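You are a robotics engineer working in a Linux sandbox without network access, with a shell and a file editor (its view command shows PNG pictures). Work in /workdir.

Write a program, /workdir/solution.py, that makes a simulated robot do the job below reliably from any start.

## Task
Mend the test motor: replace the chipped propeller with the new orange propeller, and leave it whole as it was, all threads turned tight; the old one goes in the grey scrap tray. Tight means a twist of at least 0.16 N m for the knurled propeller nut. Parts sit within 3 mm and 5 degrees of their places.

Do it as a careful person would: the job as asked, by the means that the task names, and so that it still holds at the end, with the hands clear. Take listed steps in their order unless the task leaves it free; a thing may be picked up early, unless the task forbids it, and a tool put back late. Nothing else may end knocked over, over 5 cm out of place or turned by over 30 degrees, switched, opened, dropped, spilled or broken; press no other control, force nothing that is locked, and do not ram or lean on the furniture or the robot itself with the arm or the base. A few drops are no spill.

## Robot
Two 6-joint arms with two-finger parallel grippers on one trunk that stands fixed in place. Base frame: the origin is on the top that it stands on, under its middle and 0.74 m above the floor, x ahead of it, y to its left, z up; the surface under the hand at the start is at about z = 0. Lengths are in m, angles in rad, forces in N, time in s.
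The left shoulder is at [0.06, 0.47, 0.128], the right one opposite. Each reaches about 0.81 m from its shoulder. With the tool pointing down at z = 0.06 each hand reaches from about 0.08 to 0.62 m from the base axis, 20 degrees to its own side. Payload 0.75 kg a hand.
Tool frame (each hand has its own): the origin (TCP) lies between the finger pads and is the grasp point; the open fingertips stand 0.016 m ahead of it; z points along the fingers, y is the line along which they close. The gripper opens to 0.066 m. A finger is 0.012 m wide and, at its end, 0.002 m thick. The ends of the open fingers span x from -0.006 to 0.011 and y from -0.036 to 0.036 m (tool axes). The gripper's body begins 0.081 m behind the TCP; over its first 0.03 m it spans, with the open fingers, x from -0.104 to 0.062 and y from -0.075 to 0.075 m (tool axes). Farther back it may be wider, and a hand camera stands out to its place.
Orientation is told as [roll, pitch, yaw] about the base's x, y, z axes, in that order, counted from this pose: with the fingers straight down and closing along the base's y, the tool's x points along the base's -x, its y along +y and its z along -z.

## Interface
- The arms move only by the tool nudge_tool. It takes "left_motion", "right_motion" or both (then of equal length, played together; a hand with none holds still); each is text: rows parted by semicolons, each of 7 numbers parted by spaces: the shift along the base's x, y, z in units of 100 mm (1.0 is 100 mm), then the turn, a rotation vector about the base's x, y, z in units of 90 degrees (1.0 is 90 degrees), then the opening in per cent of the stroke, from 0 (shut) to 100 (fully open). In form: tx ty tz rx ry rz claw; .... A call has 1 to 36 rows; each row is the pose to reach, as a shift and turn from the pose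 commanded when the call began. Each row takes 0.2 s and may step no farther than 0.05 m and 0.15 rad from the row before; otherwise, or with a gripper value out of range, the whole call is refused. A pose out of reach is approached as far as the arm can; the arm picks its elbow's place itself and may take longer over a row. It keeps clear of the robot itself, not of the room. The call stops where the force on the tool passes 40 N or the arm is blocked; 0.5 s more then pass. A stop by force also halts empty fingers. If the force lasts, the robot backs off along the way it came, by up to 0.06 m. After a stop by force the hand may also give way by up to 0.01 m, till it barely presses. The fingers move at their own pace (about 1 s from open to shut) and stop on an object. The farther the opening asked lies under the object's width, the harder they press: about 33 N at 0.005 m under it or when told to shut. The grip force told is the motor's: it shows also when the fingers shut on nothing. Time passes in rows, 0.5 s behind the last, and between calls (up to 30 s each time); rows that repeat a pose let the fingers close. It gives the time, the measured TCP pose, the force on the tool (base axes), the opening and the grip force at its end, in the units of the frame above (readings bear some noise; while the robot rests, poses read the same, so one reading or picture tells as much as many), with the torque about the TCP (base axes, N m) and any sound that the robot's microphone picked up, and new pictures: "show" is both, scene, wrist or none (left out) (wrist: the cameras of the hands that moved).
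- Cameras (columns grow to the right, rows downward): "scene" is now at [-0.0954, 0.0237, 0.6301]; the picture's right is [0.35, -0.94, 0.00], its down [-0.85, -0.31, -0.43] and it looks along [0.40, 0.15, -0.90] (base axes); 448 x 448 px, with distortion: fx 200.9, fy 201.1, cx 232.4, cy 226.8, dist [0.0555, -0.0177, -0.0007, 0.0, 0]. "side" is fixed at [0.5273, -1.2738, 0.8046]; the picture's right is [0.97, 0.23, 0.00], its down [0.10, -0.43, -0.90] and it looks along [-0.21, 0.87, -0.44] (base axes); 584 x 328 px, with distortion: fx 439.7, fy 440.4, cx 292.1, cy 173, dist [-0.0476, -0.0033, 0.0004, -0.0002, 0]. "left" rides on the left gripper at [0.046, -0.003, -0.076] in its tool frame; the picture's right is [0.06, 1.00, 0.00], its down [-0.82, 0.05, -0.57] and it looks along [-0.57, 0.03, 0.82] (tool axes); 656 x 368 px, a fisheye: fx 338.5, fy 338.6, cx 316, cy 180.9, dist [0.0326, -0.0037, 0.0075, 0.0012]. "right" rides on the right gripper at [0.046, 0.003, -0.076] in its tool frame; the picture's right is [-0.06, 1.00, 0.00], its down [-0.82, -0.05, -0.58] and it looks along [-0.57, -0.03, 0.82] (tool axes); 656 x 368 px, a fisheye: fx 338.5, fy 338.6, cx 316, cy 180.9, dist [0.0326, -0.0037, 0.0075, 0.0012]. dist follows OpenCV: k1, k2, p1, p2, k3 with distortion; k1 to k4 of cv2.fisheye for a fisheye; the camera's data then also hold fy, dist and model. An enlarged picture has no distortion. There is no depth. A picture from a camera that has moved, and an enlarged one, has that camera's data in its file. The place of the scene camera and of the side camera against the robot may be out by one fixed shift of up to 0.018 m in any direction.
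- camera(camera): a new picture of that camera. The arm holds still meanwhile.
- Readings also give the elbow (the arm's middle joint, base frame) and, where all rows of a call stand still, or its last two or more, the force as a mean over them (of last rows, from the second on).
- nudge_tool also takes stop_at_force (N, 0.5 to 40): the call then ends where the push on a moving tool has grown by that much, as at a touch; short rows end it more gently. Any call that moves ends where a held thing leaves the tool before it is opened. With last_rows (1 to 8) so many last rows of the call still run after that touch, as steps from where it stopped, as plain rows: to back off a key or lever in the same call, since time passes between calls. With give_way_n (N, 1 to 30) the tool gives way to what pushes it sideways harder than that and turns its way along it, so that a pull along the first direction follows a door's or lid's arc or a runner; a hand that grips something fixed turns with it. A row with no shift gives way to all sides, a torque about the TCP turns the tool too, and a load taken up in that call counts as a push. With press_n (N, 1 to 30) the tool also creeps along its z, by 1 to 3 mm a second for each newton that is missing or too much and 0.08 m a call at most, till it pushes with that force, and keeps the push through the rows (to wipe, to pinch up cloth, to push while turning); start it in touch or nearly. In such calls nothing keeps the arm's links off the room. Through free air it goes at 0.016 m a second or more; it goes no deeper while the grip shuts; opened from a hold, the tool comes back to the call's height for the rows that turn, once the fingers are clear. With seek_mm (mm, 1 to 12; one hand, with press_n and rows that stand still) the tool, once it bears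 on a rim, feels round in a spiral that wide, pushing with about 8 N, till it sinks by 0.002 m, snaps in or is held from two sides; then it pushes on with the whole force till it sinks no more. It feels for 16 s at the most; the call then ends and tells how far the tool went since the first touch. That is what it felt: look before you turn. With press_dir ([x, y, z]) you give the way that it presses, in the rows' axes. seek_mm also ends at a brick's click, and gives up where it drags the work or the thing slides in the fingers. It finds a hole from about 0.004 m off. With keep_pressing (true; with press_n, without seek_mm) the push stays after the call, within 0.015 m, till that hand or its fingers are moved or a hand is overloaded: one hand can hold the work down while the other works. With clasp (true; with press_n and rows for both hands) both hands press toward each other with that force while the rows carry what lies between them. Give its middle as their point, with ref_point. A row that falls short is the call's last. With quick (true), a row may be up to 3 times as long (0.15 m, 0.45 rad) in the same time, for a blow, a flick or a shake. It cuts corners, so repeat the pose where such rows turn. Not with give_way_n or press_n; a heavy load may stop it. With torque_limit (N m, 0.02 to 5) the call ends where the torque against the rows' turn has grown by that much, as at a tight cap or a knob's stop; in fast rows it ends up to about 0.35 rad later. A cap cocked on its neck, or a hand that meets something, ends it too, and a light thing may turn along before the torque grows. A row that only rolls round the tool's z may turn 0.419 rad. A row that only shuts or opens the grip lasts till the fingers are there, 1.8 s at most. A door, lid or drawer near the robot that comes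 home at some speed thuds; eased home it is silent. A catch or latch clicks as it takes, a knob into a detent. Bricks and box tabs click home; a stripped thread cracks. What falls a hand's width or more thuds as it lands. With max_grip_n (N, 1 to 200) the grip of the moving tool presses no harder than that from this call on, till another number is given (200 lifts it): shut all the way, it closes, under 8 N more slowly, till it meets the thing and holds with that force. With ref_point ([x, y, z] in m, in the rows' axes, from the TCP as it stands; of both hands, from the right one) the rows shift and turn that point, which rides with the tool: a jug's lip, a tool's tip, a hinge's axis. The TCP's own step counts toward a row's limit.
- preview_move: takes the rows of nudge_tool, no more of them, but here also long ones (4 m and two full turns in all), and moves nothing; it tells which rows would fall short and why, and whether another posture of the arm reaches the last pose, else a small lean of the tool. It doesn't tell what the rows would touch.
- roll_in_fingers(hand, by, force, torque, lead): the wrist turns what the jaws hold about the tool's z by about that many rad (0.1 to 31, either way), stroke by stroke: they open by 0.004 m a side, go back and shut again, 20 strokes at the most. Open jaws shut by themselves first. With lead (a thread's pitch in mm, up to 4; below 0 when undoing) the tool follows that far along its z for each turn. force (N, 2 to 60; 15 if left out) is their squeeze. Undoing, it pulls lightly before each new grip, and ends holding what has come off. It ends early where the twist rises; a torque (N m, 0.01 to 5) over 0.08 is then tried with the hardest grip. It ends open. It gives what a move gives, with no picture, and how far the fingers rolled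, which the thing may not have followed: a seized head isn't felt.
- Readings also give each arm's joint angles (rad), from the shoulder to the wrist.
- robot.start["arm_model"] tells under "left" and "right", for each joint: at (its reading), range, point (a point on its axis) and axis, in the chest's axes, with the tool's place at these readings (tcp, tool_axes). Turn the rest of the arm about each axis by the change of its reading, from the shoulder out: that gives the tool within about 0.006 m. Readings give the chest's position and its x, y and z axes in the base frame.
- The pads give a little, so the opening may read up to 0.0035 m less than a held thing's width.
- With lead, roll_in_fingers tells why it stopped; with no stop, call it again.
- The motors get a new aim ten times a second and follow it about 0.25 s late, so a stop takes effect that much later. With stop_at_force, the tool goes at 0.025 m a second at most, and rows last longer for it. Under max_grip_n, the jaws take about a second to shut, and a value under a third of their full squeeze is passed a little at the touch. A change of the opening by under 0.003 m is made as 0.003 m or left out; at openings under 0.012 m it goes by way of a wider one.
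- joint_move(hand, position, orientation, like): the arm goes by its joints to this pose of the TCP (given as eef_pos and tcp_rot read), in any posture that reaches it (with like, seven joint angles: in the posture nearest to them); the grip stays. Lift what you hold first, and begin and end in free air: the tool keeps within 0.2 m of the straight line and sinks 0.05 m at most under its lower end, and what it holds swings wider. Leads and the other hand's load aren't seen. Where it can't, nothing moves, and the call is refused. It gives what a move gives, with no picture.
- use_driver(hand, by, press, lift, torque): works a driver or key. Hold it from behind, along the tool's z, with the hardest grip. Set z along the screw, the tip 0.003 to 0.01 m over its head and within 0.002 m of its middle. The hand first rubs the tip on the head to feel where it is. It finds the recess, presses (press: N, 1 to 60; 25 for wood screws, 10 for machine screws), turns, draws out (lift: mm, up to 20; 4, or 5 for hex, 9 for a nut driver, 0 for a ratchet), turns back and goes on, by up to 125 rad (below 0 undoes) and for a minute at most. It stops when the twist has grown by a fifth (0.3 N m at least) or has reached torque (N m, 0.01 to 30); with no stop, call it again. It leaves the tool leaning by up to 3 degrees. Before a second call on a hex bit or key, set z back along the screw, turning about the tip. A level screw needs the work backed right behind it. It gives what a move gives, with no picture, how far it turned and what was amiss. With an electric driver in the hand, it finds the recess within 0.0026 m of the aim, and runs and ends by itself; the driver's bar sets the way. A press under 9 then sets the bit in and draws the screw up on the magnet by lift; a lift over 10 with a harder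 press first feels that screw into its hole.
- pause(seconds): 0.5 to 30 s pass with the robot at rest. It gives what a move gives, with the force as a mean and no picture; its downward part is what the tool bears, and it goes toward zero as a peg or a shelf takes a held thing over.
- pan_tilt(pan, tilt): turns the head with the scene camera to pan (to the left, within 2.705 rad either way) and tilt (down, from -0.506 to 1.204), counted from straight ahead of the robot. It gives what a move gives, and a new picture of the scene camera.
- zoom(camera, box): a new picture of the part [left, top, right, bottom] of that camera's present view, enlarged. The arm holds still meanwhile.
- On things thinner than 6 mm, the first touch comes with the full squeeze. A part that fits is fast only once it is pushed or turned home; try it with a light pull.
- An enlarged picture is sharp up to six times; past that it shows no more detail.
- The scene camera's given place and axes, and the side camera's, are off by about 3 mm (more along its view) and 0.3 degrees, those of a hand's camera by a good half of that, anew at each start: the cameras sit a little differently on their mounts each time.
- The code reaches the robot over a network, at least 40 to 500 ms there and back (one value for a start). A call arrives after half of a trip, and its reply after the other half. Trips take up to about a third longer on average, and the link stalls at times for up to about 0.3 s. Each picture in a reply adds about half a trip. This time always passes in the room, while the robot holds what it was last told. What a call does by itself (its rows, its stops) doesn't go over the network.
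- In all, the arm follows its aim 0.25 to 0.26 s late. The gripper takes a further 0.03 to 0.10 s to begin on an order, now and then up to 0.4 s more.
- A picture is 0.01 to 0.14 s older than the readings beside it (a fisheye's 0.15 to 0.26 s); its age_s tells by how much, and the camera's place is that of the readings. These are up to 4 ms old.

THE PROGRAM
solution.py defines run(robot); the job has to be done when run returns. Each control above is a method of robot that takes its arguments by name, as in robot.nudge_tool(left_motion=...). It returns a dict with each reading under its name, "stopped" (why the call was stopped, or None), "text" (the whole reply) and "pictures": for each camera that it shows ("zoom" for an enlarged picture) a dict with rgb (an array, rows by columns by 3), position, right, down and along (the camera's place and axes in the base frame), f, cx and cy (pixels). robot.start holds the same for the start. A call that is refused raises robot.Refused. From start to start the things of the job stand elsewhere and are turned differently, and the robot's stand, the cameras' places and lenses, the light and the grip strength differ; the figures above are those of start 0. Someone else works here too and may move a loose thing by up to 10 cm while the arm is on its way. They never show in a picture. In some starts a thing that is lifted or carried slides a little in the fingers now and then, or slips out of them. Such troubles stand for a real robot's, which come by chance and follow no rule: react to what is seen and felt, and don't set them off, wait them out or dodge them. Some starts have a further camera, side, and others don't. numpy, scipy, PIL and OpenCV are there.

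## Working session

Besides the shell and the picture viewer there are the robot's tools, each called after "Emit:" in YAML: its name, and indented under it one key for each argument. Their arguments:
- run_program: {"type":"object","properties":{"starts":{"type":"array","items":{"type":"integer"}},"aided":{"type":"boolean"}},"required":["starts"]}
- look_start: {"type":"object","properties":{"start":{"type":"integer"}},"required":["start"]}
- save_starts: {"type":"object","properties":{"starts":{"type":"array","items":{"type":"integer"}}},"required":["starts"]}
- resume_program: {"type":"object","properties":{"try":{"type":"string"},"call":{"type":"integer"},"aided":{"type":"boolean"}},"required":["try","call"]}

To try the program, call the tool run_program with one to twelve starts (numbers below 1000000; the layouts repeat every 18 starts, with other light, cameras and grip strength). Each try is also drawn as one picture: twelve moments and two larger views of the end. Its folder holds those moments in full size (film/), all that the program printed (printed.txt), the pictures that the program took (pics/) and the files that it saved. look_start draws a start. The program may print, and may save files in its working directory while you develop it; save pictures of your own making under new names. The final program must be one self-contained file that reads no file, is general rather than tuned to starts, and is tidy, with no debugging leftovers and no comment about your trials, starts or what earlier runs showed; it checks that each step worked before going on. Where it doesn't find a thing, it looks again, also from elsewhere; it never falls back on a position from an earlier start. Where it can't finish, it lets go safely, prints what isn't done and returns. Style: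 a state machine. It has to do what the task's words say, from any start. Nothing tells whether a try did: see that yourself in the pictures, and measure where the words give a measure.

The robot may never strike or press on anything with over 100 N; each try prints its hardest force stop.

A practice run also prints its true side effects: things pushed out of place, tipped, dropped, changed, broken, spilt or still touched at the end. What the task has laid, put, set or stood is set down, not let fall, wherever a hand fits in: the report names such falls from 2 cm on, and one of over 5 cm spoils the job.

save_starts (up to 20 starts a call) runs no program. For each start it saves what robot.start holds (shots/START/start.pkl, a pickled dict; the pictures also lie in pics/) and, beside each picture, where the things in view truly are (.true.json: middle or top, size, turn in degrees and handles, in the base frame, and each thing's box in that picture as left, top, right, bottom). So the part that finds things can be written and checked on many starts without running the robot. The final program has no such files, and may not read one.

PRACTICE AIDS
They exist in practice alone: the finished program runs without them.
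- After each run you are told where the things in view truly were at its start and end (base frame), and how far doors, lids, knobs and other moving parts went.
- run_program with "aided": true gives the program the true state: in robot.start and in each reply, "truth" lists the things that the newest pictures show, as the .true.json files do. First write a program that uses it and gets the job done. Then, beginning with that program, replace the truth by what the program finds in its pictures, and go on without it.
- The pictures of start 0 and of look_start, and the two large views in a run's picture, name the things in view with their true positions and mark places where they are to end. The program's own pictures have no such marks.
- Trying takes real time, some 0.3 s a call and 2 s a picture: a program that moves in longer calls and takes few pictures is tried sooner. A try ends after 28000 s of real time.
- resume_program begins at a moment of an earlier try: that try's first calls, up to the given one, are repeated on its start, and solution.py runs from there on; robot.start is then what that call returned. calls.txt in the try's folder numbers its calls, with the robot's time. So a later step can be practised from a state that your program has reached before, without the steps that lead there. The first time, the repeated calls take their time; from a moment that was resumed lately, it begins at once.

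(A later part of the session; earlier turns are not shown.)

```bash
cd /workdir/dev/sol; cat p0_head.py p1_view.py p5_arm.py
```

```text
"""Replace the chipped propeller of the test motor, with the left arm.

The grid of the cutting mat tells where the hand's camera truly is, so all places
are kept in the frame of that grid.  Lengths are in m, angles in rad, forces in N.
"""
import math
from collections import Counter
from dataclasses import dataclass
from enum import Enum, auto

import cv2
import numpy as np
from scipy.spatial.transform import Rotation

UP = np.array([0.0, 0.0, 1.0])
FINGERS_DOWN = np.diag([-1.0, 1.0, -1.0])


class Trouble(Exception):
    """A step did not work out."""


# ---------------------------------------------------------------- geometry

def turn_by(vector):
    return Rotation.from_rotvec(vector).as_matrix()


def turn_of(matrix):
    return Rotation.from_matrix(matrix).as_rotvec()


def tool_axes(yaw, pitch=0.0):
    """The hand's camera looks toward yaw; pitch swings the fingertips that way, about their closing line."""
    return turn_by(yaw * UP) @ turn_by([0, -pitch, 0]) @ FINGERS_DOWN


def yaw_of(axes):
    return math.atan2(-axes[0, 1], axes[1, 1])


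def pitch_of(axes):
    return math.atan2(-axes[2, 0], -axes[2, 2])


def heading(yaw):
    return np.array([math.cos(yaw), math.sin(yaw), 0.0])


def bearing(vector):
    return math.atan2(vector[1], vector[0])


def nearest(angle, to=0.0, period=2 * math.pi):
    return to + (angle - to + period / 2) % period - period / 2


def at(place, z):
    return np.array([place[0], place[1], z], float)


def apart(a, b):
    return math.hypot(a[0] - b[0], a[1] - b[1])


def robust_fit(residuals, scale, prior, start=None):
    """Least squares that shrugs off outliers; the unknowns are drawn toward zero by their prior."""
    pull = 1 / np.asarray(prior, float) ** 2
    x = np.zeros(len(pull)) if start is None else np.array(start, float)
    for k in range(8):
        r = residuals(x)
        slope = np.column_stack([(residuals(x + 1e-5 * e) - r) / 1e-5 for e in np.eye(len(x))])
        weight = 1 / (1 + (r / (scale * max(1.0, 4 / (1 + k)))) ** 2) ** 2 / scale ** 2
        weighted = (slope * weight[:, None]).T
        x -= np.linalg.solve(weighted @ slope + np.diag(pull), weighted @ r + pull * x)
    return x, residuals(x)


# ---------------------------------------------------------------- cameras

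class View:
    """A picture with its lens and the camera's pose."""

    def __init__(self, picture):
        self.rgb = np.asarray(picture["rgb"])
        self.size = np.array(self.rgb.shape[1::-1])
        self.place = np.array(picture["position"], float)
        u, _, vt = np.linalg.svd(np.column_stack([picture[k] for k in ("right", "down", "along")]))
        self.axes = u @ vt
        self.focal = np.array([picture["f"], picture.get("fy", picture["f"])], float)
        self.centre = np.array([picture["cx"], picture["cy"]], float)
        self.model = picture.get("model")
        self.dist = picture.get("dist")
        self.tone = 50 * np.log(self.rgb.astype(np.float32) + 12)

    def pixels(self, points):
        """Pixels of points given in the camera's axes."""
        x, y, z = np.moveaxis(points, -1, 0)
        if self.model == "fisheye":
            r = np.hypot(x, y) + 1e-12
            t = np.arctan2(r, z)
            gain = t * np.polyval([*self.dist[3::-1], 1], t * t) / r
            u, v = x * gain, y * gain
        else:
            u, v = x / np.maximum(z, 1e-4), y / np.maximum(z, 1e-4)
            if self.model:
                k1, k2, p1, p2, k3 = self.dist
                r2 = np.minimum(u * u + v * v, 3.0)
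                gain = np.polyval([k3, k2, k1, 1], r2)
                u, v = (u * gain + 2 * p1 * u * v + p2 * (r2 + 2 * u * u),
                        v * gain + 2 * p2 * u * v + p1 * (r2 + 2 * v * v))
        return np.stack([u, v], -1) * self.focal + self.centre

    def project(self, points):
        return self.pixels((np.asarray(points, float) - self.place) @ self.axes)

    def rays(self, pixels):
        """Unit directions of pixels, found by walking along the lens model."""
        slopes = np.zeros_like(pixels, float)
        for _ in range(30):
            rays = np.column_stack([slopes, np.ones(len(slopes))])
            slopes += (pixels - self.pixels(rays)) / self.focal
        return rays / np.linalg.norm(rays, axis=1, keepdims=True) @ self.axes.T

    def shows(self, pixels, margin=0):
        return np.all((pixels >= margin) & (pixels <= self.size - 1 - margin), axis=-1)

    def along_ray(self, points, z):
        """The points at height z that look the same as the given ones."""
        rays = points - self.place
        return self.place + rays * (z - self.place[2]) / rays[..., 2:]

    def outline(self, points, tangents):
        """Pixels and unit normals of points on a curve."""
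        pixels = self.project(points)
        step = self.project(points + 1e-4 * tangents) - pixels
        step /= np.linalg.norm(step, axis=1, keepdims=True) + 1e-12
        return pixels, np.column_stack([step[:, 1], -step[:, 0]])


def sample(image, pixels, border=cv2.BORDER_REPLICATE):
    pixels = np.asarray(pixels, np.float32)
    return cv2.remap(image, pixels[..., 0], pixels[..., 1], cv2.INTER_LINEAR, borderMode=border)


class Plan:
    """A level square, on which pictures are drawn as seen from above."""

    def __init__(self, view, centre, half, cell):
        self.cell = cell
        steps = np.arange(-round(half / cell), round(half / cell) + 1) * cell
        self.x, self.y = np.meshgrid(centre[0] + steps, centre[1] + steps, indexing="ij")
        self.z = centre[2]
        self.pixels = view.project(np.dstack([self.x, self.y, np.full_like(self.x, self.z)]))
        self.seen = view.shows(self.pixels)

    def draw(self, image):
        return sample(image, self.pixels)

    def distance(self, place):
        return np.hypot(self.x - place[0], self.y - place[1])

    def best(self, score):
        k = np.unravel_index(score.argmax(), score.shape)
        return np.array([self.x[k], self.y[k], self.z]), float(score[k])


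def is_green(rgb):
    r, g, b = cv2.split(cv2.GaussianBlur(rgb.astype(np.float32), (0, 0), 1.2) + 2)
    return (g > 1.17 * r) & (g > b) & (b > 0.5 * g) & (g > 25)


# ---------------------------------------------------------------- the arm

JOINTS = [0, 1, 3, 4, 5, 6]
SHOULDER, ELBOW, ROLL = 1, 2, 5
ROLL_RANGE = 3.03
FULL_GAP = 0.066
STRETCH = 0.585          # the wrist's distance from the shoulder up to which the arm steers well
HAND_LENGTH = 0.2        # from the wrist to the TCP


class Arm:
    """An arm steered by its joints, so that their sag and friction can be made up for.

    place and axes are the tool's true pose: the reading with the error that the camera last showed.
    """

    def __init__(self, robot, side):
        self.robot, self.side = robot, side
        model = robot.start["arm_model"][side]
        chest, frame = np.array(robot.start["chest position"]), np.array(robot.start["chest axes"]).T
        self.pivots = chest + np.array(model["point"])[JOINTS] @ frame.T
        self.hinges = np.array(model["axis"])[JOINTS] @ frame.T
        self.hinges /= np.linalg.norm(self.hinges, axis=1, keepdims=True)
        self.rest = np.array(model["at"])[JOINTS]
        self.rest_place = chest + frame @ model["tcp"]
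        self.rest_axes = Rotation.from_matrix(frame @ np.array(model["tool_axes"]).T).as_matrix()
        self.shoulder = self.pivots[SHOULDER]
        self.place_error, self.axes_error = np.zeros(3), np.eye(3)
        self.learnt_lag = np.zeros((2, 6))
        self.opening, self.heard = 100, ""
        self.note(robot.start)
        self.aim = None

    def note(self, reply):
        def read(name):
            return np.array(reply[f"{self.side}_{name}"], float)

        self.read_place = read("eef_pos")
        self.read_axes = Rotation.from_euler("xyz", read("tcp_rot")).as_matrix() @ FINGERS_DOWN
        self.joints = self.solve(self.read_place, self.read_axes, read("joint angles")[JOINTS])
        self.force, self.twist = read("force"), float(read("wrist_torque")[2])
        self.width, self.still = float(read("gripper_width")), False
        self.heard += "".join(line for line in reply.get("text", "").splitlines() if line.startswith("heard"))

    def come_to_rest(self):
        """Pictures are older than their readings, so they are taken only once the arm has stood for a while."""
        if not self.still:
            self.note(self.robot.pause(seconds=0.5))
            self.still = True

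    @property
    def place(self):
        return self.read_place + self.place_error

    @property
    def axes(self):
        return self.axes_error @ self.read_axes

    def forward(self, joints):
        """The tool's place and axes, and their slopes, at these joint angles."""
        axes, shift, pivots, hinges = np.eye(3), np.zeros(3), [], []
        for pivot, hinge, change in zip(self.pivots, self.hinges, joints - self.rest):
            pivots.append(axes @ pivot + shift)
            hinges.append(axes @ hinge)
            turn = turn_by(hinge * change)
            shift, axes = shift + axes @ (pivot - turn @ pivot), axes @ turn
        place = axes @ self.rest_place + shift
        return place, axes @ self.rest_axes, np.hstack([np.cross(hinges, place - np.array(pivots)), hinges]).T

    def solve(self, place, axes, joints):
        joints = joints.copy()
        for _ in range(40):
            here, facing, slopes = self.forward(joints)
            error = np.r_[place - here, turn_of(axes @ facing.T)]
            if np.abs(error).max() < 1e-6:
                break
            step = np.linalg.solve(slopes.T @ slopes + 1e-6 * np.eye(6), slopes.T @ error)
            joints += step * min(1.0, 0.2 / np.abs(step).max())
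        return joints

    def posture(self, place, axes):
        """Joint angles that put the tool truly at this pose."""
        seed = self.joints.copy()
        seed[0] = -bearing(place - self.shoulder)
        seed[ROLL] = nearest(yaw_of(axes) + seed[0])
        return self.solve(place - self.place_error, self.axes_error.T @ axes, seed)

    def stretch(self, place, axes):
        """How far the wrist is from the shoulder at this pose."""
        wrist = place - self.place_error - HAND_LENGTH * self.axes_error.T @ axes[:, 2]
        return float(np.linalg.norm(wrist - self.shoulder))

    def reaching(self, place, yaw, pitch=0.0, about=None, limit=STRETCH):
        """The tool's axes, with as little outward lean (about a level line) as brings the place within reach."""
        across = bearing(place - self.shoulder) - math.pi / 2
        hinge = heading(across if about is None else nearest(about, across, math.pi))
        for lean in np.arange(0, 0.7, 0.005):
            axes = turn_by(lean * hinge) @ tool_axes(yaw, pitch)
            if self.stretch(place, axes) < limit:
                return axes
        raise Trouble("a place is out of reach")

    def roll_for(self, place, yaw):
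        """The last joint's angle at which the tool has this yaw."""
        return nearest(yaw - bearing(place - self.shoulder))

    def lags(self, joints):
        """How far each joint's aim leads it when it moves backward (first row) or forward."""
        far = apart(self.forward(joints)[0], self.shoulder) - 0.26
        sag = np.array([-0.7, -11 - 60 * far, -7.5, 0, 1.5, 0]) / 1000
        friction = np.array([2.9, 14 + 25 * far, 8.5, 2.5, 5, 3]) / 1000
        return np.array([sag - friction, sag + friction]) + self.learnt_lag

    def send(self, rows, **options):
        """Play rows of shift, turn and opening; gives why they were stopped, if they were."""
        text = ";".join(" ".join(f"{x:.6f}" for x in (*shift * 10, *turn / (math.pi / 2), opening))
                        for shift, turn, opening in rows)
        try:
            reply = self.robot.nudge_tool(**{f"{self.side}_motion": text}, **options)
        except self.robot.Refused as refusal:
            self.aim = None
            raise Trouble(f"a move was refused ({refusal})")
        self.note(reply)
        if reply["stopped"]:
            self.aim = None
        return reply["stopped"]

    def take_aim(self):
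        """Make the commanded pose known again: a move by the joints to where the arm already is."""
        self.aim = self.joints + self.lags(self.joints).mean(0)
        place, axes, _ = self.forward(self.aim)
        try:
            self.note(self.robot.joint_move(
                hand=self.side, position=place.tolist(), like=np.insert(self.aim, 2, 0).tolist(),
                orientation=Rotation.from_matrix(axes @ FINGERS_DOWN).as_euler("xyz").tolist()))
        except self.robot.Refused:
            self.aim = self.joints.copy()

    def follow(self, aims, openings=None, **options):
        """Aim the joints at these angles in turn, with rows between them where a step is too long."""
        if self.aim is None:
            self.take_aim()
        steps = []
        for before, aim, opening in zip([self.aim] + aims, aims, openings or [self.opening] * len(aims)):
            motion = self.forward((before + aim) / 2)[2] @ (aim - before)
            count = math.ceil(max(np.linalg.norm(motion[:3]) / 0.045, np.linalg.norm(motion[3:]) / 0.14, 1))
            steps += [(before + (aim - before) * k / count, opening) for k in range(1, count + 1)]
        for first in range(0, len(steps), 22):
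            place, axes, _ = self.forward(self.aim)
            poses = [(*self.forward(aim)[:2], opening) for aim, opening in steps[first:first + 22]]
            self.aim = steps[first + len(poses) - 1][0]
            stopped = self.send([(p - place, turn_of(a @ axes.T), opening) for p, a, opening in poses], **options)
            if stopped:
                raise Trouble(f"a move was stopped ({stopped})")

    def sparing(self, move):
        """The same small move with the stiffest joints left still, where others can stand in."""
        slopes = self.forward(self.joints)[2] * np.array([5, 5, 1, 0.15, 0.15, 0.15])[:, None]
        free = np.ones(6, bool)
        for joint, least in ((SHOULDER, 0.004), (ELBOW, 0.002)):
            if abs(move[joint]) < least:
                free[joint] = False
                move[free] += np.linalg.lstsq(slopes[:, free], slopes[:, joint] * move[joint], rcond=None)[0]
                move[joint] = 0
        return np.where(np.abs(move) < np.array([0.0005, 0, 0, 0.0015, 0.0015, 0.004]), 0, move)

    def go(self, place, axes, pace=0.025):
        """Move the wrist along a straight line, each joint aimed ahead by its lag."""
        if self.aim is None:
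            self.take_aim()
        start, goal = self.joints, self.posture(place, axes)
        if abs(goal[ROLL]) > ROLL_RANGE:
            raise Trouble("the wrist cannot turn that far")
        move, path = goal - start, []
        (here, facing, _), (there, to_face, _) = self.forward(start), self.forward(goal)
        turn = abs(move[ROLL] - move[0]) + np.linalg.norm(to_face[:, 2] - facing[:, 2])
        count = math.ceil(max(np.linalg.norm(there - here) / pace, turn / 0.11, 1))
        for t in np.arange(1, count + 1) / count:
            between = self.forward(start + t * move)[1]
            wrist = (1 - t) * (here - HAND_LENGTH * facing[:, 2]) + t * (there - HAND_LENGTH * to_face[:, 2])
            path.append(self.solve(wrist + HAND_LENGTH * between[:, 2], between, start + t * move))
        if count == 1:
            path = [start + self.sparing(move)]
        aims, lag = [], self.aim - start
        for before, joints in zip([start] + path, path):
            lags, way = self.lags(joints), np.sign(np.round(joints - before, 4))
            resting = 0.8 * np.clip(lag, *lags) + 0.2 * lags.mean(0)
            lag = np.where(way == 0, resting, np.where(way > 0, lags[1], lags[0]))
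            aims.append(joints + lag)
        self.follow(aims)
        missed = np.clip(path[-1] - self.joints, -0.006, 0.006) * (0.45 if count == 1 else 0.2)
        self.learnt_lag = np.clip(self.learnt_lag + np.array([way < 0, way > 0]) * missed, -0.015, 0.015)

    def settle(self, place, axes, within=0.0005, height=0.001, tries=8):
        """Move till the tool is that near to a pose."""
        for _ in range(tries):
            if (apart(place, self.place) < within and abs(place[2] - self.place[2]) < height
                    and np.linalg.norm(turn_of(axes @ self.axes.T)) < 0.012 + 5 * within):
                return
            self.go(place, axes, pace=0.01)

    def slide(self, place, axes, step=0.003):
        """Go up or down in short, steered steps; gives False where something is in the way."""
        way, learnt, stalls = np.sign(place[2] - self.place[2]), self.learnt_lag.copy(), 0
        for _ in range(40):
            height = self.place[2]
            left = (place[2] - height) * way
            if left < 0.0007:
                return True
            self.go(at(place, height + way * min(step, left)), axes)
            resistance = -way * self.force[2]
            stalls = stalls + 1 if resistance > 11 and (self.place[2] - height) * way < 0.4 * min(step, left) else 0
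            if stalls > 1 or resistance > 22:
                break
        self.learnt_lag = learnt
        return False

    def press(self, force, until):
        """Push down harder and harder, up to a force, till that sound is heard."""
        for _ in range(24):
            if until in self.heard or self.force[2] > force:
                break
            place, axes, _ = self.forward(self.aim)
            self.follow([self.solve(place - 0.0012 * UP, axes, self.aim)])
        return until in self.heard

    def grip(self, gap, force=15):
        """Work the fingers, with the arm aimed so that it neither pushes nor sinks meanwhile."""
        if self.aim is None:
            self.take_aim()
        lags, before = self.lags(self.joints), self.opening
        aim = self.joints + np.clip(self.aim - self.joints, *(0.3 * lags + 0.7 * lags.mean(0)))
        self.opening = min(100.0, 100 * gap / FULL_GAP)
        self.follow([aim, aim], [before, self.opening], max_grip_n=force)

    def roll(self, to, pace=0.41, **options):
        """Turn the last joint alone to that angle; gives why it stopped short, if it did."""
        if self.aim is None:
            self.take_aim()
        angle = to - self.aim[ROLL]
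        turn, count = self.forward(self.aim)[2][3:, ROLL] * angle, max(1, math.ceil(abs(angle) / pace))
        self.aim = np.r_[self.aim[:ROLL], to]
        return self.send([(np.zeros(3), turn * k / count, self.opening) for k in range(1, count + 1)], **options)
```

```bash
cd /workdir/dev/sol; cat p6_eyes.py; cat p7_job.py | head -330
```

```text
# ---------------------------------------------------------------- looking

BENCH = np.array([0.34, 0.14, 0.0])      # the middle of what the arm can work on
BENCH_HALF = 0.34


class Eyes:
    """The hand's camera and the scene camera, with their pictures put into the grid's frame."""

    def __init__(self, robot, arm):
        self.robot, self.arm = robot, arm
        self.lens = View(robot.start["pictures"][arm.side])
        self.told_mount = arm.axes.T @ (self.lens.place - arm.place)
        self.mount, self.mount_axes, self.mount_fit = self.told_mount, arm.axes.T @ self.lens.axes, 0.0
        self.head, self.head_shift, self.head_turn = None, np.zeros(3), np.eye(3)
        self.mat = np.array([[-1.0, -1.0], [1.0, 1.0]])
        self.fixed = False
        self.measure_mount(self.lens, arm.place, arm.axes)

    def on_mat(self, x, y):
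        return (x > self.mat[0, 0]) & (x < self.mat[1, 0]) & (y > self.mat[0, 1]) & (y < self.mat[1, 1])

    def measure_mount(self, view, place, axes):
        """Learn where the camera sits on the hand from where it shows the open fingers."""
        if self.arm.width > FULL_GAP - 0.0005:
            offset, share = finger_offset(view, place, axes)
            if share > self.mount_fit:
                self.mount, self.mount_fit = self.told_mount - offset, share

    def hand_view(self, picture):
        """A picture of the hand's camera, posed by the arm's known error; and the tool's pose as read."""
        view, arm = View(picture), self.arm
        axes = arm.read_axes if "dist" not in picture else view.axes @ self.mount_axes.T
        place = view.place - axes @ self.told_mount
        if "dist" in picture and self.mount_fit < 0.9:
            self.measure_mount(view, place, axes)
        view.place = place + arm.place_error + arm.axes_error @ axes @ self.mount
        view.axes = arm.axes_error @ view.axes
        return view, place, axes

    def look(self):
        """A picture from the hand; where it shows the grid, the arm learns its true pose from it."""
        side = self.arm.side
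        self.arm.come_to_rest()
        view, place, axes = self.hand_view(self.robot.camera(camera=side)["pictures"][side])
        self.fixed = register(view, self.on_mat)
        if self.fixed:
            true_axes = view.axes @ self.mount_axes.T
            self.arm.axes_error = true_axes @ axes.T
            self.arm.place_error = view.place - true_axes @ self.mount - place
        return view

    def zoom(self, camera, wide, point, half):
        middle = wide.project(point)
        half = np.clip(half * wide.focal[0] / np.linalg.norm(point - wide.place), wide.size[0] / 12, wide.size[1] / 2 - 1)
        middle = np.clip(middle, half, wide.size - half)
        return self.robot.zoom(camera=camera, box=[int(x) for x in (*middle - half, *middle + half)])["pictures"]["zoom"]

    def close_up(self, point, half=0.024):
        """An enlarged picture from the hand."""
        self.arm.come_to_rest()
        self.lens.place, self.lens.axes = self.arm.place + self.arm.axes @ self.mount, self.arm.axes @ self.mount_axes
        return self.hand_view(self.zoom(self.arm.side, self.lens, point, half))[0]

    def head_view(self, picture):
        view = View(picture)
        view.place, view.axes = view.place + self.head_shift, self.head_turn @ view.axes
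        return view

    def turn_head(self, pan, tilt):
        self.head_shift, self.head_turn = np.zeros(3), np.eye(3)
        self.head = View(self.robot.pan_tilt(pan=pan, tilt=tilt)["pictures"]["scene"])

    def overview(self, point=BENCH, half=BENCH_HALF):
        """An enlarged picture from the head."""
        return self.head_view(self.zoom("scene", self.head, point, half))

    def correct_head(self, view, shift, turn):
        """Shift and turn a picture from the head, and all that follow."""
        self.head_shift, self.head_turn = self.head_shift + shift, turn @ self.head_turn
        for each in (view, self.head):
            each.place, each.axes = each.place + shift, turn @ each.axes

    def register_head(self, view):
        place, axes = view.place, view.axes
        found = register(view, self.on_mat)
        shift, turn = view.place - place, view.axes @ axes.T
        view.place, view.axes = place, axes
        self.correct_head(view, shift, turn)
        return found

    def find_mat(self, view, near):
        """Note the bounds of the mat round a place; gives a plan with the room that is free on it."""
        plan = Plan(view, BENCH, 0.42, 0.003)
        green = (plan.draw(is_green(view.rgb).astype(np.float32)) > 0.5) & plan.seen
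        green = cv2.morphologyEx(green.astype(np.uint8), cv2.MORPH_OPEN, np.ones((3, 3), np.uint8))
        labels = cv2.connectedComponents(green, connectivity=4)[1]
        counts = np.bincount(labels[(plan.distance(near) < 0.2) & (green > 0)], minlength=2)
        if counts.max() < 500:
            raise Trouble("the mat does not show")
        mat = labels == counts.argmax()
        self.mat = np.array([[f(plan.x[mat]), f(plan.y[mat])] for f in (np.min, np.max)]) + [[-0.006], [0.006]]
        mat = cv2.morphologyEx((green & self.on_mat(plan.x, plan.y)).astype(np.uint8), cv2.MORPH_CLOSE, np.ones((3, 3), np.uint8))
        plan.room = cv2.distanceTransform(mat, cv2.DIST_L2, 5) * plan.cell
        return plan


# ---------------------------------------------------------------- the job

REST = np.array([0.26, 0.42, 0.30])
OTHER_REST = np.array([0.28, -0.42, 0.28])
PINCH = np.array([0.003, 0.0, 0.0174])   # the fingertips' middle, in the tool's axes
TRAVEL_HEIGHT = 0.185
STROKE_END = 2.85
NUT_GRIP = 0.004                         # the TCP's height over the nut's top while turning it
NUT_RUN = 0.008                          # how far the nut rises till it is off the thread
THREAD_PITCH = 0.00125
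TIGHT, TIGHT_AIM = 0.17, 0.19            # N m
BLADES_TRUE = math.radians(3)
FULL_GRIP = 200
PATIENCE = 6


@dataclass(eq=False)
class Part:
    name: str
    height: float
    width: float
    seat: float              # height of its underside on the motor
    rings: tuple             # radii of the edges on its top
    tips: float              # how far over its underside the fingertips hold it
    place: np.ndarray = None
    yaw: float = 0.0

    @property
    def has_blades(self):
        return "propeller" in self.name

    def find(self, view, guess, span, slack=0.0, cell=0.00025):
        """The middle of its top near a guess, and how well it fits."""
        if self.rings:
            return find_ring(view, self.rings, guess, span, slack, cell)
        return find_spinner(view, guess, span, slack)


class State(Enum):
    SURVEY = auto()
    UNSCREW = auto()
    TAKE_OFF = auto()
    SET_ASIDE = auto()
    SCRAP = auto()
    PICK_UP = auto()
    PUT_ON = auto()
    SCREW_ON = auto()
    SNAP_ON = auto()
    SEARCH = auto()
    INSPECT = auto()
    DONE = auto()


class Job:
    """The state machine.  Each state's method notes what it achieved; the next state follows from that."""

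    def __init__(self, robot):
        self.robot, self.arm = robot, Arm(robot, "left")
        self.eyes = Eyes(robot, self.arm)
        self.old = Part("chipped propeller", 0.012, 0.025, 0.077, (0.0074, 0.0111), 0.003)
        self.new = Part("new propeller", 0.012, 0.025, 0.077, (0.0074, 0.0111), 0.003)
        self.washer = Part("washer", 0.008, 0.023, 0.089, (0.0043, 0.0105), 0.0025)
        self.nut = Part("nut", 0.014, 0.026, 0.097, (0.0043, 0.012), 0.0025)
        self.spinner = Part("spinner", 0.048, 0.039, 0.091, (), 0.003)
        self.on_motor = [self.old, self.washer, self.nut, self.spinner]
        self.wanted = [self.new, self.washer, self.nut, self.spinner]
        self.nut_state, self.nut_rise = "tight", 0.0
        self.stand = self.blade_yaw = self.stance = self.plan = self.tray = None
        self.held = self.hold = self.hold_pitch = self.hold_skew = self.lost = None
        self.surveyed = self.scrapped = self.crooked = self.snapped = self.inspected = False
        self.failures = Counter()

    # ---- the machine

    def next_step(self):
        stripping = self.old in self.on_motor or self.crooked
        if not self.surveyed:
            return State.SURVEY, None
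        if self.lost:
            return State.SEARCH, self.lost
        if self.held is self.old:
            return State.SCRAP, self.old
        if self.held:
            return (State.SET_ASIDE if stripping else State.PUT_ON), self.held
        if stripping:
            top = self.on_motor[-1]
            return (State.UNSCREW if top is self.nut and self.nut_state != "free" else State.TAKE_OFF), top
        if not self.scrapped:
            return State.PICK_UP, self.old
        if self.nut in self.on_motor and self.nut_state != "tight":
            return State.SCREW_ON, self.nut
        if self.on_motor != self.wanted:
            return State.PICK_UP, self.wanted[len(self.on_motor)]
        if not self.snapped:
            return State.SNAP_ON, self.spinner
        return (State.DONE if self.inspected else State.INSPECT), None

    def work(self):
        while True:
            state, part = self.next_step()
            if state is State.DONE:
                print("The motor is mended.")
                return
            try:
                getattr(self, state.name.lower())(part)
            except Trouble as trouble:
                print(f"{state.name}{f' ({part.name})' if part else ''}: {trouble}")
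                self.failures[state, part] += 1
                self.recover()
                if self.failures[state, part] >= PATIENCE:
                    return self.give_up()

    def recover(self):
        """Get clear after a trouble, and note whether what was held is still there."""
        arm = self.arm
        for _ in range(2):
            try:
                arm.come_to_rest()
                if self.held and not self.holds(self.held):
                    self.lost, self.held = self.held, None
                    self.lost.place = at(arm.place, 0)
                if not self.held and arm.opening == 0:
                    arm.grip(max(arm.width + 0.012, 0.04))
                self.rise()
                return
            except Trouble as trouble:
                print(f"While getting clear: {trouble}")

    def give_up(self):
        try:
            if self.held:
                self.set_aside(self.held)
            self.rest()
        except Trouble as trouble:
            print(f"While getting clear: {trouble}")
        undone = [f"the {part.name} is not on the motor" for part in self.wanted if part not in self.on_motor]
        undone += ["the chipped propeller is not in the tray"] * (not self.scrapped)
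        undone += ["the propeller is not straight"] * self.crooked
        undone += ["the nut is not tight"] * (self.nut_state != "tight")
        undone += ["the spinner has not snapped home"] * (not self.snapped)
        print("Not done: " + "; ".join(undone or ["the last check failed"]) + ".")

    # ---- getting about

    def rise(self, height=TRAVEL_HEIGHT):
        arm = self.arm
        if arm.place[2] < height - 0.01:
            place = at(arm.place, height)
            arm.go(place, arm.reaching(place, yaw_of(arm.axes), pitch_of(arm.axes)), pace=0.015)

    def travel(self, place, yaw, pitch=0.0, about=None):
        """Up, across and down to a pose."""
        arm = self.arm
        self.rise()
        over = at(place, max(place[2], TRAVEL_HEIGHT))
        arm.go(over, arm.reaching(over, yaw, pitch, about))
        if place[2] < TRAVEL_HEIGHT:
            arm.go(place, arm.reaching(place, yaw, pitch, about))

    def rest(self):
        self.travel(REST + at(self.arm.place_error, 0), 0.0)

    def mat_in_view(self, place, yaw):
        """The share of free mat in what the hand's camera would show from over a place."""
        ahead, aside = np.meshgrid(np.linspace(-0.02, 0.2, 12), np.linspace(-0.14, 0.14, 15))
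        points = at(place, 0) + ahead[..., None] * heading(yaw) + aside[..., None] * heading(yaw + math.pi / 2)
        cells = (points[..., 1::-1] - [self.plan.y[0, 0], self.plan.x[0, 0]]) / self.plan.cell
        return float(np.mean(sample(self.plan.room, cells) > 0))

    def table_yaw(self, part, skew):
        """The yaw at a part on the table: the mat in view, the gripper's body clear of the motor and the leaflet."""
        def merit(yaw):
            body = part.place + np.outer(np.linspace(-0.06, 0.11, 10), heading(yaw))
            gap = min(min(apart(point, self.stand) for point in body) - 0.07, self.eyes.mat[1, 0] + 0.03 - body[:, 0].max())
            return (self.mat_in_view(part.place, yaw) + 30 * min(gap - 0.04, 0)
                    - 100 * (abs(self.arm.roll_for(part.place, yaw)) > STROKE_END))

        return max(part.yaw + skew + np.arange(0, 2 * math.pi, math.pi if part.has_blades else 0.2), key=merit)

    def choose_stance(self):
        """The yaw and pitch at which parts go on and off the motor: across the blades, within reach, the mat in view."""
        arm, high, stances = self.arm, at(self.stand, 0.15), []
        for skew in np.arange(-0.45, 0.46, 0.05):
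            for yaw in (self.blade_yaw + skew, self.blade_yaw + skew + math.pi):
                pitches = [p for p in np.arange(0, -0.5, -0.01) if arm.stretch(high, tool_axes(yaw, p)) < STRETCH]
                if pitches and abs(arm.roll_for(high, yaw)) < STROKE_END:
                    stances.append((self.mat_in_view(high, yaw) + 3 * pitches[0] - 0.5 * abs(skew), yaw, pitches[0]))
        if not stances:
            raise Trouble("the motor is out of reach")
        self.stance = max(stances)[1:]

    def free_spot(self, part):
        """A place on the mat, and a yaw, at which a part can be set down and picked up again."""
        plan, room = self.plan, self.plan.room
        for other in (self.washer, self.nut, self.spinner, self.new, self.old):
            if other.place is not None and other is not part:
                for along in np.linspace(-0.11, 0.11, 9) if other.has_blades else [0]:
                    room = np.minimum(room, plan.distance(other.place + along * heading(other.yaw)) - 0.02)
        from_stand, from_shoulder = plan.distance(self.stand), plan.distance(self.arm.shoulder + self.arm.place_error)
        shortfalls = (0.055 - room, 0.16 - from_stand, 0.28 - from_shoulder, from_shoulder - 0.5,
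                      plan.x - self.eyes.mat[1, 0] + 0.07)
        merit = -sum(np.maximum(each, 0) for each in shortfalls) - 0.03 * from_stand + 0.03 * np.minimum(room, 0.08)
        reach = np.linspace(0, 0.11 * part.has_blades, 12)
        spots = [(*plan.best(merit - mean_over(room < 0.02, plan.cell, blade_points(yaw, reach))), yaw)
                 for yaw in np.arange(0, math.pi, 0.4)]
        return max(spots, key=lambda spot: spot[1])[::2]

    # ---- seeing the work

    def see_shaft(self, span=0.008):
        """Bring the shaft's place up to date, from its tip or from the spinner; gives the picture."""
        if self.spinner in self.on_motor:
            view = self.eyes.look()
            top, score = self.spinner.find(view, self.top_on_motor(self.spinner), span)
            found = score > 0.55
        else:
            view = self.eyes.close_up(at(self.stand, SHAFT_TIP - 0.004))
            top, score = find_ring(view, [TIP_RADIUS], at(self.stand, SHAFT_TIP), span, cell=0.00015)
            found = score > 0.78
        if not found:
            self.surveyed = False
            raise Trouble("the motor does not show where it was")
        self.stand = at(top, 0)
        return view

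    def see_blades(self, view):
        """Note whether the new propeller lies as the stand has it."""
        place, yaw, share = find_plate(view, self.stand, 0.002, self.blade_yaw)
        if share > 0.3 and apart(place, self.stand) < 0.003:
            self.blade_yaw = yaw
        blades, orange = blade_direction(view, at(self.stand, BLADE_HEIGHT))
        self.crooked = orange > 0.3 and abs(nearest(blades - self.blade_yaw, 0, math.pi)) > BLADES_TRUE
        if self.crooked:
            raise Trouble("the propeller is not straight")

    def see_part(self, part, guess, span, slack=0.0):
        """The middle of a part's top, from close by."""
        view = self.eyes.close_up(guess, 0.02 + span / 2) if part.rings else self.eyes.look()
        return part.find(view, guess, span, slack)

    def holds(self, part):
        return -0.004 < self.arm.width - part.width < 0.002

    def check_hold(self):
        """See that the held part is still there, and how it sits in the fingers."""
        arm, part, view = self.arm, self.held, self.eyes.look()
        if not self.holds(part):
            raise Trouble("it is no longer in the fingers")
        guess = arm.place + arm.axes @ self.hold
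        close = self.eyes.close_up(guess) if part.rings else view
        top, score = part.find(close, guess, 0.008, 0.004)
        if score < 0.4:
            return
        if part.rings:
            tt = ring_tilt(close, part.rings, top, -arm.axes[:, 1]); print("    tilt", (tt[0] - top) * 1000, round(math.degrees(tt[1]), 1))
        if part.has_blades:
            self.hold_skew = nearest(yaw_of(arm.axes) - blade_direction(view, top - 0.006 * UP)[0], 0, math.pi)
        self.hold = arm.axes.T @ (top - arm.place)

    def tool_for(self, underside, axes):
        """Where the tool is when the middle of the held part's underside is at a place."""
        return underside + UP * self.held.height - axes @ self.hold

    def top_on_motor(self, part):
        return at(self.stand, part.seat + part.height + self.nut_rise * (part is self.nut))

    # ---- handling

    def open_for(self, part):
        if self.arm.width < part.width + 0.018:
            self.arm.grip(part.width + 0.022)

    def grasp(self, part, top, axes, yaw):
        """Come down round a part from just over it and close the fingers."""
        arm = self.arm
        place = top + UP * (part.tips - part.height) - axes @ PINCH
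        arm.settle(at(place, arm.place[2]), axes, within=0.0012, height=0.004)
        if not arm.slide(place + 0.002 * UP, axes, step=0.008):
            raise Trouble("the fingers met something")
        arm.settle(place, axes, within=0.0008)
        arm.grip(0, 15 if part is self.spinner else 20)
        if not self.holds(part):
            raise Trouble(f"the fingers closed to {arm.width * 1000:.0f} mm")
        self.held, self.hold, self.hold_pitch = part, arm.axes.T @ (top - arm.place) * [1, 0, 1], pitch_of(arm.axes)
        self.hold_skew, part.place = nearest(yaw_of(arm.axes) - yaw, 0, math.pi), None

    def release(self, spread=0.016):
        if not self.holds(self.held):
            raise Trouble("it is no longer in the fingers")
        part, self.held = self.held, None
        self.arm.grip(part.width + spread)

    def over_motor(self, height, yaw, pitch, aside=np.zeros(3)):
        """Hover with the fingertips, or what they hold, over the shaft."""
        arm = self.arm
        place = at(self.stand, height) + aside - tool_axes(yaw, pitch) @ (self.hold if self.held else PINCH) * [1, 1, 0]
        if apart(arm.place, place) > 0.02 or abs(arm.joints[ROLL] - arm.roll_for(place, yaw)) > 0.5:
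            self.travel(at(place, max(height, TRAVEL_HEIGHT)), yaw, pitch)
        arm.settle(place, arm.reaching(place, yaw, pitch, limit=STRETCH + 0.008), within=0.003, height=0.005)

    # ---- the states

    def survey(self, _):
        """Clear the view, then find the stand and the mat."""
        arm, eyes = self.arm, self.eyes
        self.park_other_arm()
        if not self.held:
            arm.grip(FULL_GAP)
        self.rest()
        tries = self.failures[State.SURVEY, None]
        eyes.turn_head(0.33 + 0.15 * math.sin(2 * tries), 1.0 - 0.05 * tries)
        view = eyes.overview()
        stand, yaw, _ = find_plate(view, BENCH, 0.26)
        eyes.find_mat(view, stand)
        eyes.register_head(view)
        stand, yaw, share = find_plate(view, stand, 0.04)
        blades, orange = blade_direction(view, at(stand, BLADE_HEIGHT)) if self.stance is None else (self.blade_yaw, 1)
        if share < 0.35 or orange < 0.4:
            raise Trouble("the motor does not show")
        self.stand, self.blade_yaw = at(stand, 0), nearest(yaw, blades, math.pi / 2)
        self.plan = eyes.find_mat(view, self.stand)
        arm.place_error = at(eyes.head_shift, 0)
        self.choose_stance()
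        self.travel(at(self.stand, 0.23 if self.held else 0.2) - 0.03 * heading(self.stance[0]) * (not self.held), *self.stance)
        place, yaw, share = find_plate(eyes.look(), self.stand, 0.08)
        if not eyes.fixed or share < 0.3:
            raise Trouble("the hand's camera does not show the stand on its mat")
        eyes.correct_head(view, at(place - self.stand, 0), np.eye(3))
        self.stand, self.blade_yaw = at(place, 0), nearest(yaw, self.blade_yaw, math.pi / 2)
        self.plan = eyes.find_mat(view, self.stand)
```

```bash
cd /workdir/dev/sol; cat p7_job.py | tail -n +330
```

```text
        self.plan = eyes.find_mat(view, self.stand)
        self.choose_stance()
        if self.tray is None:
            self.see_propeller(self.new, view)
            self.see_tray(view, at([0.28, 0.0], TRAY_RIM), 0.3)
        self.surveyed = True

    def park_other_arm(self):
        other = Arm(self.robot, "right")
        other.come_to_rest()
        if other.place[1] > OTHER_REST[1] + 0.07:
            shift = OTHER_REST - other.place
            if other.send([(shift * k / 16, np.zeros(3), 100) for k in range(1, 17)]):
                raise Trouble("the right arm could not get out of the way")

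    def see_tray(self, view, guess, span):
        place, yaw, share = find_rectangle(view, guess, span, TRAY_HALVES, np.arange(0, math.pi, 0.04), 0.002)
        if share < 0.4:
            raise Trouble("the tray does not show")
        self.tray = place, yaw

    def see_propeller(self, part, view):
        for guess in propeller_candidates(view, at(BENCH, part.height / 2), 0.32):
            top, score = part.find(view, at(guess, part.height), 0.02, cell=0.0007)
            if score > 0.6:
                part.place, part.yaw = at(top, 0), blade_direction(view, at(top, part.height / 2))[0]
                return
        raise Trouble(f"the {part.name} does not show")

    def take_off(self, part):
        arm, axes = self.arm, tool_axes(*self.stance)
        self.open_for(part)
        self.over_motor(0.165 if part is self.spinner else 0.15, *self.stance)
        view = self.eyes.look()
        self.see_shaft()
        top = self.top_on_motor(part)
        self.grasp(part, top, axes, blade_direction(view, at(top, BLADE_HEIGHT))[0])
        self.on_motor.remove(part)
        self.crooked, self.snapped = self.crooked and not part.has_blades, False
        axes = tool_axes(self.stance[0], self.hold_pitch)
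        if not arm.slide(self.tool_for(at(self.stand, SHAFT_TIP + 0.006), axes), axes, step=0.006):
            arm.slide(self.tool_for(top - UP * part.height, axes), axes)
            self.release()
            self.on_motor.append(part)
            if part is self.nut:
                self.nut_state = "loose"
            raise Trouble("it does not come off")

    def set_aside(self, part):
        arm = self.arm
        part.place, part.yaw = self.free_spot(part)
        spot, yaw = part.place, self.table_yaw(part, self.hold_skew * part.has_blades)
        axes = tool_axes(yaw, self.hold_pitch)
        self.travel(self.tool_for(at(spot, 0.075), axes), yaw, self.hold_pitch)
        self.eyes.look()
        arm.go(self.tool_for(at(spot, 0.025), axes), axes, pace=0.015)
        self.check_hold()
        arm.slide(self.tool_for(at(spot, 0.006), axes), axes, step=0.008)
        arm.slide(self.tool_for(at(spot, 0.0005), axes), axes)
        part.place = at(arm.place + arm.axes @ self.hold, 0)
        self.release()
        self.rise()

    def pick_up(self, part):
        arm, eyes = self.arm, self.eyes
        pitch, skew = self.stance[1], nearest(self.stance[0] - self.blade_yaw, 0, math.pi) * part.has_blades
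        self.open_for(part)
        for _ in range(3):
            yaw = self.table_yaw(part, skew)
            self.travel(at(part.place, 0.12) - 0.015 * heading(yaw), yaw, pitch)
            view, before = eyes.look(), part.place
            top, score = part.find(view, at(part.place, part.height), 0.02, cell=0.0004)
            if score < 0.5:
                self.lost = part
                raise Trouble("it is not where it was")
            part.place = at(top, 0)
            if part.has_blades:
                part.yaw = blade_direction(view, at(top, part.height / 2))[0]
                yaw = nearest(part.yaw + skew, yaw, math.pi)
            if apart(before, part.place) < 0.03:
                break
        axes = tool_axes(yaw, pitch)
        arm.go(top + UP * 0.014 - axes @ PINCH, axes, pace=0.015)
        eyes.look()
        top, score = self.see_part(part, top, 0.008, 0.0 if eyes.fixed else 0.004)
        if score < 0.4:
            raise Trouble("it does not show from close by")
        self.grasp(part, top, axes, part.yaw)
        self.rise()

    def put_on(self, part):
        arm, (yaw, pitch) = self.arm, self.stance
        aside = heading(nearest(yaw + math.pi / 2, bearing(arm.shoulder - self.stand), math.pi))
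        self.over_motor(TRAVEL_HEIGHT, yaw, self.hold_pitch, 0.015 * heading(yaw) + 0.045 * aside)
        self.check_hold()
        self.see_shaft()
        seat = part.seat + (NUT_RUN if part is self.nut else 0.001 if part is self.spinner else 0)
        for attempt in range(4):
            if part.has_blades:
                yaw = nearest(self.blade_yaw + self.hold_skew, yaw, math.pi)
            axes = tool_axes(yaw, self.hold_pitch)
            self.over_motor(self.tool_for(UP * (SHAFT_TIP + 0.01), axes)[2], yaw, self.hold_pitch)
            self.check_hold()
            aim = self.stand + 0.0006 * math.sqrt(attempt) * heading(2.4 * attempt + self.failures[State.PUT_ON, part])
            arm.settle(self.tool_for(at(aim, SHAFT_TIP + 0.004), axes), axes, within=0.0004, height=0.002)
            if arm.slide(self.tool_for(at(aim, SHAFT_TIP - 0.005), axes), axes, step=0.0025):
                arm.slide(self.tool_for(at(aim, seat), axes), axes, step=0.004)
            if arm.place[2] < self.tool_for(at(aim, seat + 0.004), axes)[2]:
                break
            arm.slide(self.tool_for(at(aim, SHAFT_TIP + 0.008), axes), axes, step=0.006)
        else:
            raise Trouble("it does not go onto the shaft")
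        arm.heard = ""
        self.release()
        self.on_motor.append(part)
        self.nut_state, self.nut_rise = ("free", NUT_RUN) if part is self.nut else (self.nut_state, self.nut_rise)
        self.over_motor(0.165, yaw, self.hold_pitch)
        view = self.eyes.look()
        close = self.see_shaft()
        if part.rings:
            height, score = ring_on_shaft(close, part.rings, self.stand, part.seat + part.height + np.arange(-0.002, 0.012, 0.0005))
            print("    seated", height, score)
        self.see_blades(view)

    def snap_on(self, spinner):
        """Press the spinner home with the fingertips on its dome."""
        arm, axes = self.arm, tool_axes(*self.stance)
        self.over_motor(0.165, *self.stance)
        self.see_shaft()
        arm.grip(0.016, FULL_GRIP)
        place = self.top_on_motor(spinner) - 0.002 * UP - axes @ PINCH
        arm.settle(at(place, arm.place[2]), axes, within=0.0008, height=0.004)
        arm.slide(place - 0.003 * UP, axes)
        self.snapped = arm.press(34, until="snap")
        arm.go(place + 0.015 * UP, axes, pace=0.01)
        self.open_for(spinner)
        if not self.snapped:
            raise Trouble("it does not snap home")

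    def straddle_nut(self, roll):
        """Set the open fingers round the nut, their turning axis on its middle, and note how high it stands."""
        arm, nut = self.arm, self.nut
        yaw = roll + bearing(self.stand - arm.place_error - arm.shoulder)
        if arm.place[2] > 0.135 or abs(arm.joints[ROLL] - roll) > 0.3:
            self.open_for(nut)
            self.over_motor(0.15, yaw, 0.0)
            self.eyes.look()
            self.see_shaft()
            place = self.top_on_motor(nut) + (NUT_GRIP + 0.002) * UP
            if not arm.slide(place, arm.reaching(place, yaw, limit=0.594), step=0.008):
                raise Trouble("the fingers met something")
        self.eyes.look()
        heights = nut.seat + nut.height + np.arange(-0.001, NUT_RUN + 0.002, 0.0005)
        height, score = ring_on_shaft(self.see_shaft(0.003), nut.rings, self.stand, heights)
        if score > 0.5:
            self.nut_rise = float(np.clip(height - nut.seat - nut.height, 0, NUT_RUN))
        place = self.top_on_motor(nut) + NUT_GRIP * UP
        arm.settle(place, arm.reaching(place, yaw, limit=0.594), within=0.0008, height=0.0015)

    def grip_nut(self, force):
        self.arm.grip(0, force)
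        if not self.holds(self.nut):
            raise Trouble("the fingers missed the nut")
        self.nut_state = "loose"

    def stroke(self, start, force, **options):
        """Turn the nut through the wrist's range and swing the open fingers back; gives whether it was stopped."""
        arm = self.arm
        self.grip_nut(force)
        stopped = arm.roll(-start, **options)
        rise = (arm.joints[ROLL] - start) / (2 * math.pi) * THREAD_PITCH
        self.nut_rise = float(np.clip(self.nut_rise + rise, 0, NUT_RUN))
        arm.grip(self.nut.width + 0.01)
        arm.roll(start)
        return stopped

    def unscrew(self, nut):
        needed = math.ceil((NUT_RUN / THREAD_PITCH + 0.5) * math.pi / STROKE_END) if self.nut_state == "tight" else 1
        for strokes in range(14):
            self.straddle_nut(-STROKE_END)
            last = strokes + 1 >= needed and self.nut_rise > NUT_RUN - 0.0015
            if self.stroke(-STROKE_END, FULL_GRIP if self.nut_rise < 0.0015 else 15):
                raise Trouble("the turn was stopped")
            if last:
                self.nut_state = "free"
                return
        raise Trouble("the nut does not rise")

    def screw_on(self, nut):
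        for _ in range(14):
            self.straddle_nut(STROKE_END)
            stopped = self.stroke(STROKE_END, 15, pace=0.2 if self.nut_rise < 0.0025 else 0.41, torque_limit=0.09)
            if stopped and self.nut_rise < 0.002 and self.tighten():
                self.nut_state = "tight"
                self.over_motor(0.165, *self.stance)
                return self.see_blades(self.eyes.look())
        raise Trouble("the nut does not come tight")

    def tighten(self):
        """Turn the seated nut in small steps till it takes the twist; gives whether it did."""
        arm, idle, twists = self.arm, [], []
        self.straddle_nut(STROKE_END)
        for _ in range(4):
            arm.roll(arm.aim[ROLL] - 0.05)
            idle.append(arm.twist)
        self.grip_nut(FULL_GRIP)
        for _ in range(24):
            arm.roll(arm.aim[ROLL] - 0.05)
            twists.append(arm.twist - np.mean(idle[1:]))
            if len(twists) > 1 and min(twists[-2:]) > TIGHT_AIM:
                break
        arm.grip(self.nut.width + 0.01)
        return np.mean(sorted(twists)[-2:]) > TIGHT

    def scrap(self, part):
        arm, eyes = self.arm, self.eyes
        self.rise()
        before = eyes.overview(self.tray[0], 0.26)
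        self.see_tray(before, self.tray[0], 0.12)
        middle, along = self.tray
        yaw = nearest(along, 0, math.pi) + self.hold_skew
        spot = middle + 0.004 * heading(nearest(along + math.pi / 2, bearing(middle - arm.shoulder), math.pi))
        self.travel(at(spot, 0.1), yaw, self.hold_pitch, along)
        self.check_hold()
        yaw = nearest(along, 0, math.pi) + self.hold_skew
        axes = arm.reaching(at(spot, 0.065), yaw, self.hold_pitch, along)
        arm.settle(self.tool_for(at(spot, 0.04), axes), axes, within=0.003, height=0.005)
        eyes.look()
        near_end = middle + 0.11 * heading(nearest(along, bearing(before.place - middle), math.pi))
        if likeness(before, eyes.overview(middle, 0.26), near_end, 0.045) < 0.5:
            raise Trouble("the tray has moved")
        lean = np.linalg.norm(turn_of(axes @ tool_axes(yaw, self.hold_pitch).T))
        arm.slide(self.tool_for(at(spot, TRAY_FLOOR + 0.001 + 0.012 * lean), axes), axes, step=0.006)
        self.release(0.008)
        part.place, part.yaw = at(spot, 0), along
        arm.go(arm.place - 0.04 * axes[:, 2], axes, pace=0.01)
        top, score = part.find(eyes.look(), at(spot, TRAY_FLOOR + part.height), 0.022, cell=0.0004)
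        self.scrapped = True
        self.rise()

    def search(self, part):
        self.rest()
        view = self.eyes.overview(at(part.place, 0), 0.16)
        top, score = part.find(view, at(part.place, part.height), 0.12, cell=0.0006)
        if score < 0.5:
            raise Trouble("it cannot be found")
        part.place, self.lost = at(top, 0), None
        if part.has_blades:
            part.yaw = blade_direction(view, at(top, part.height / 2))[0]

    def inspect(self, _):
        self.rest()
        self.eyes.overview()
        self.inspected = True


def run(robot):
    Job(robot).work()
```

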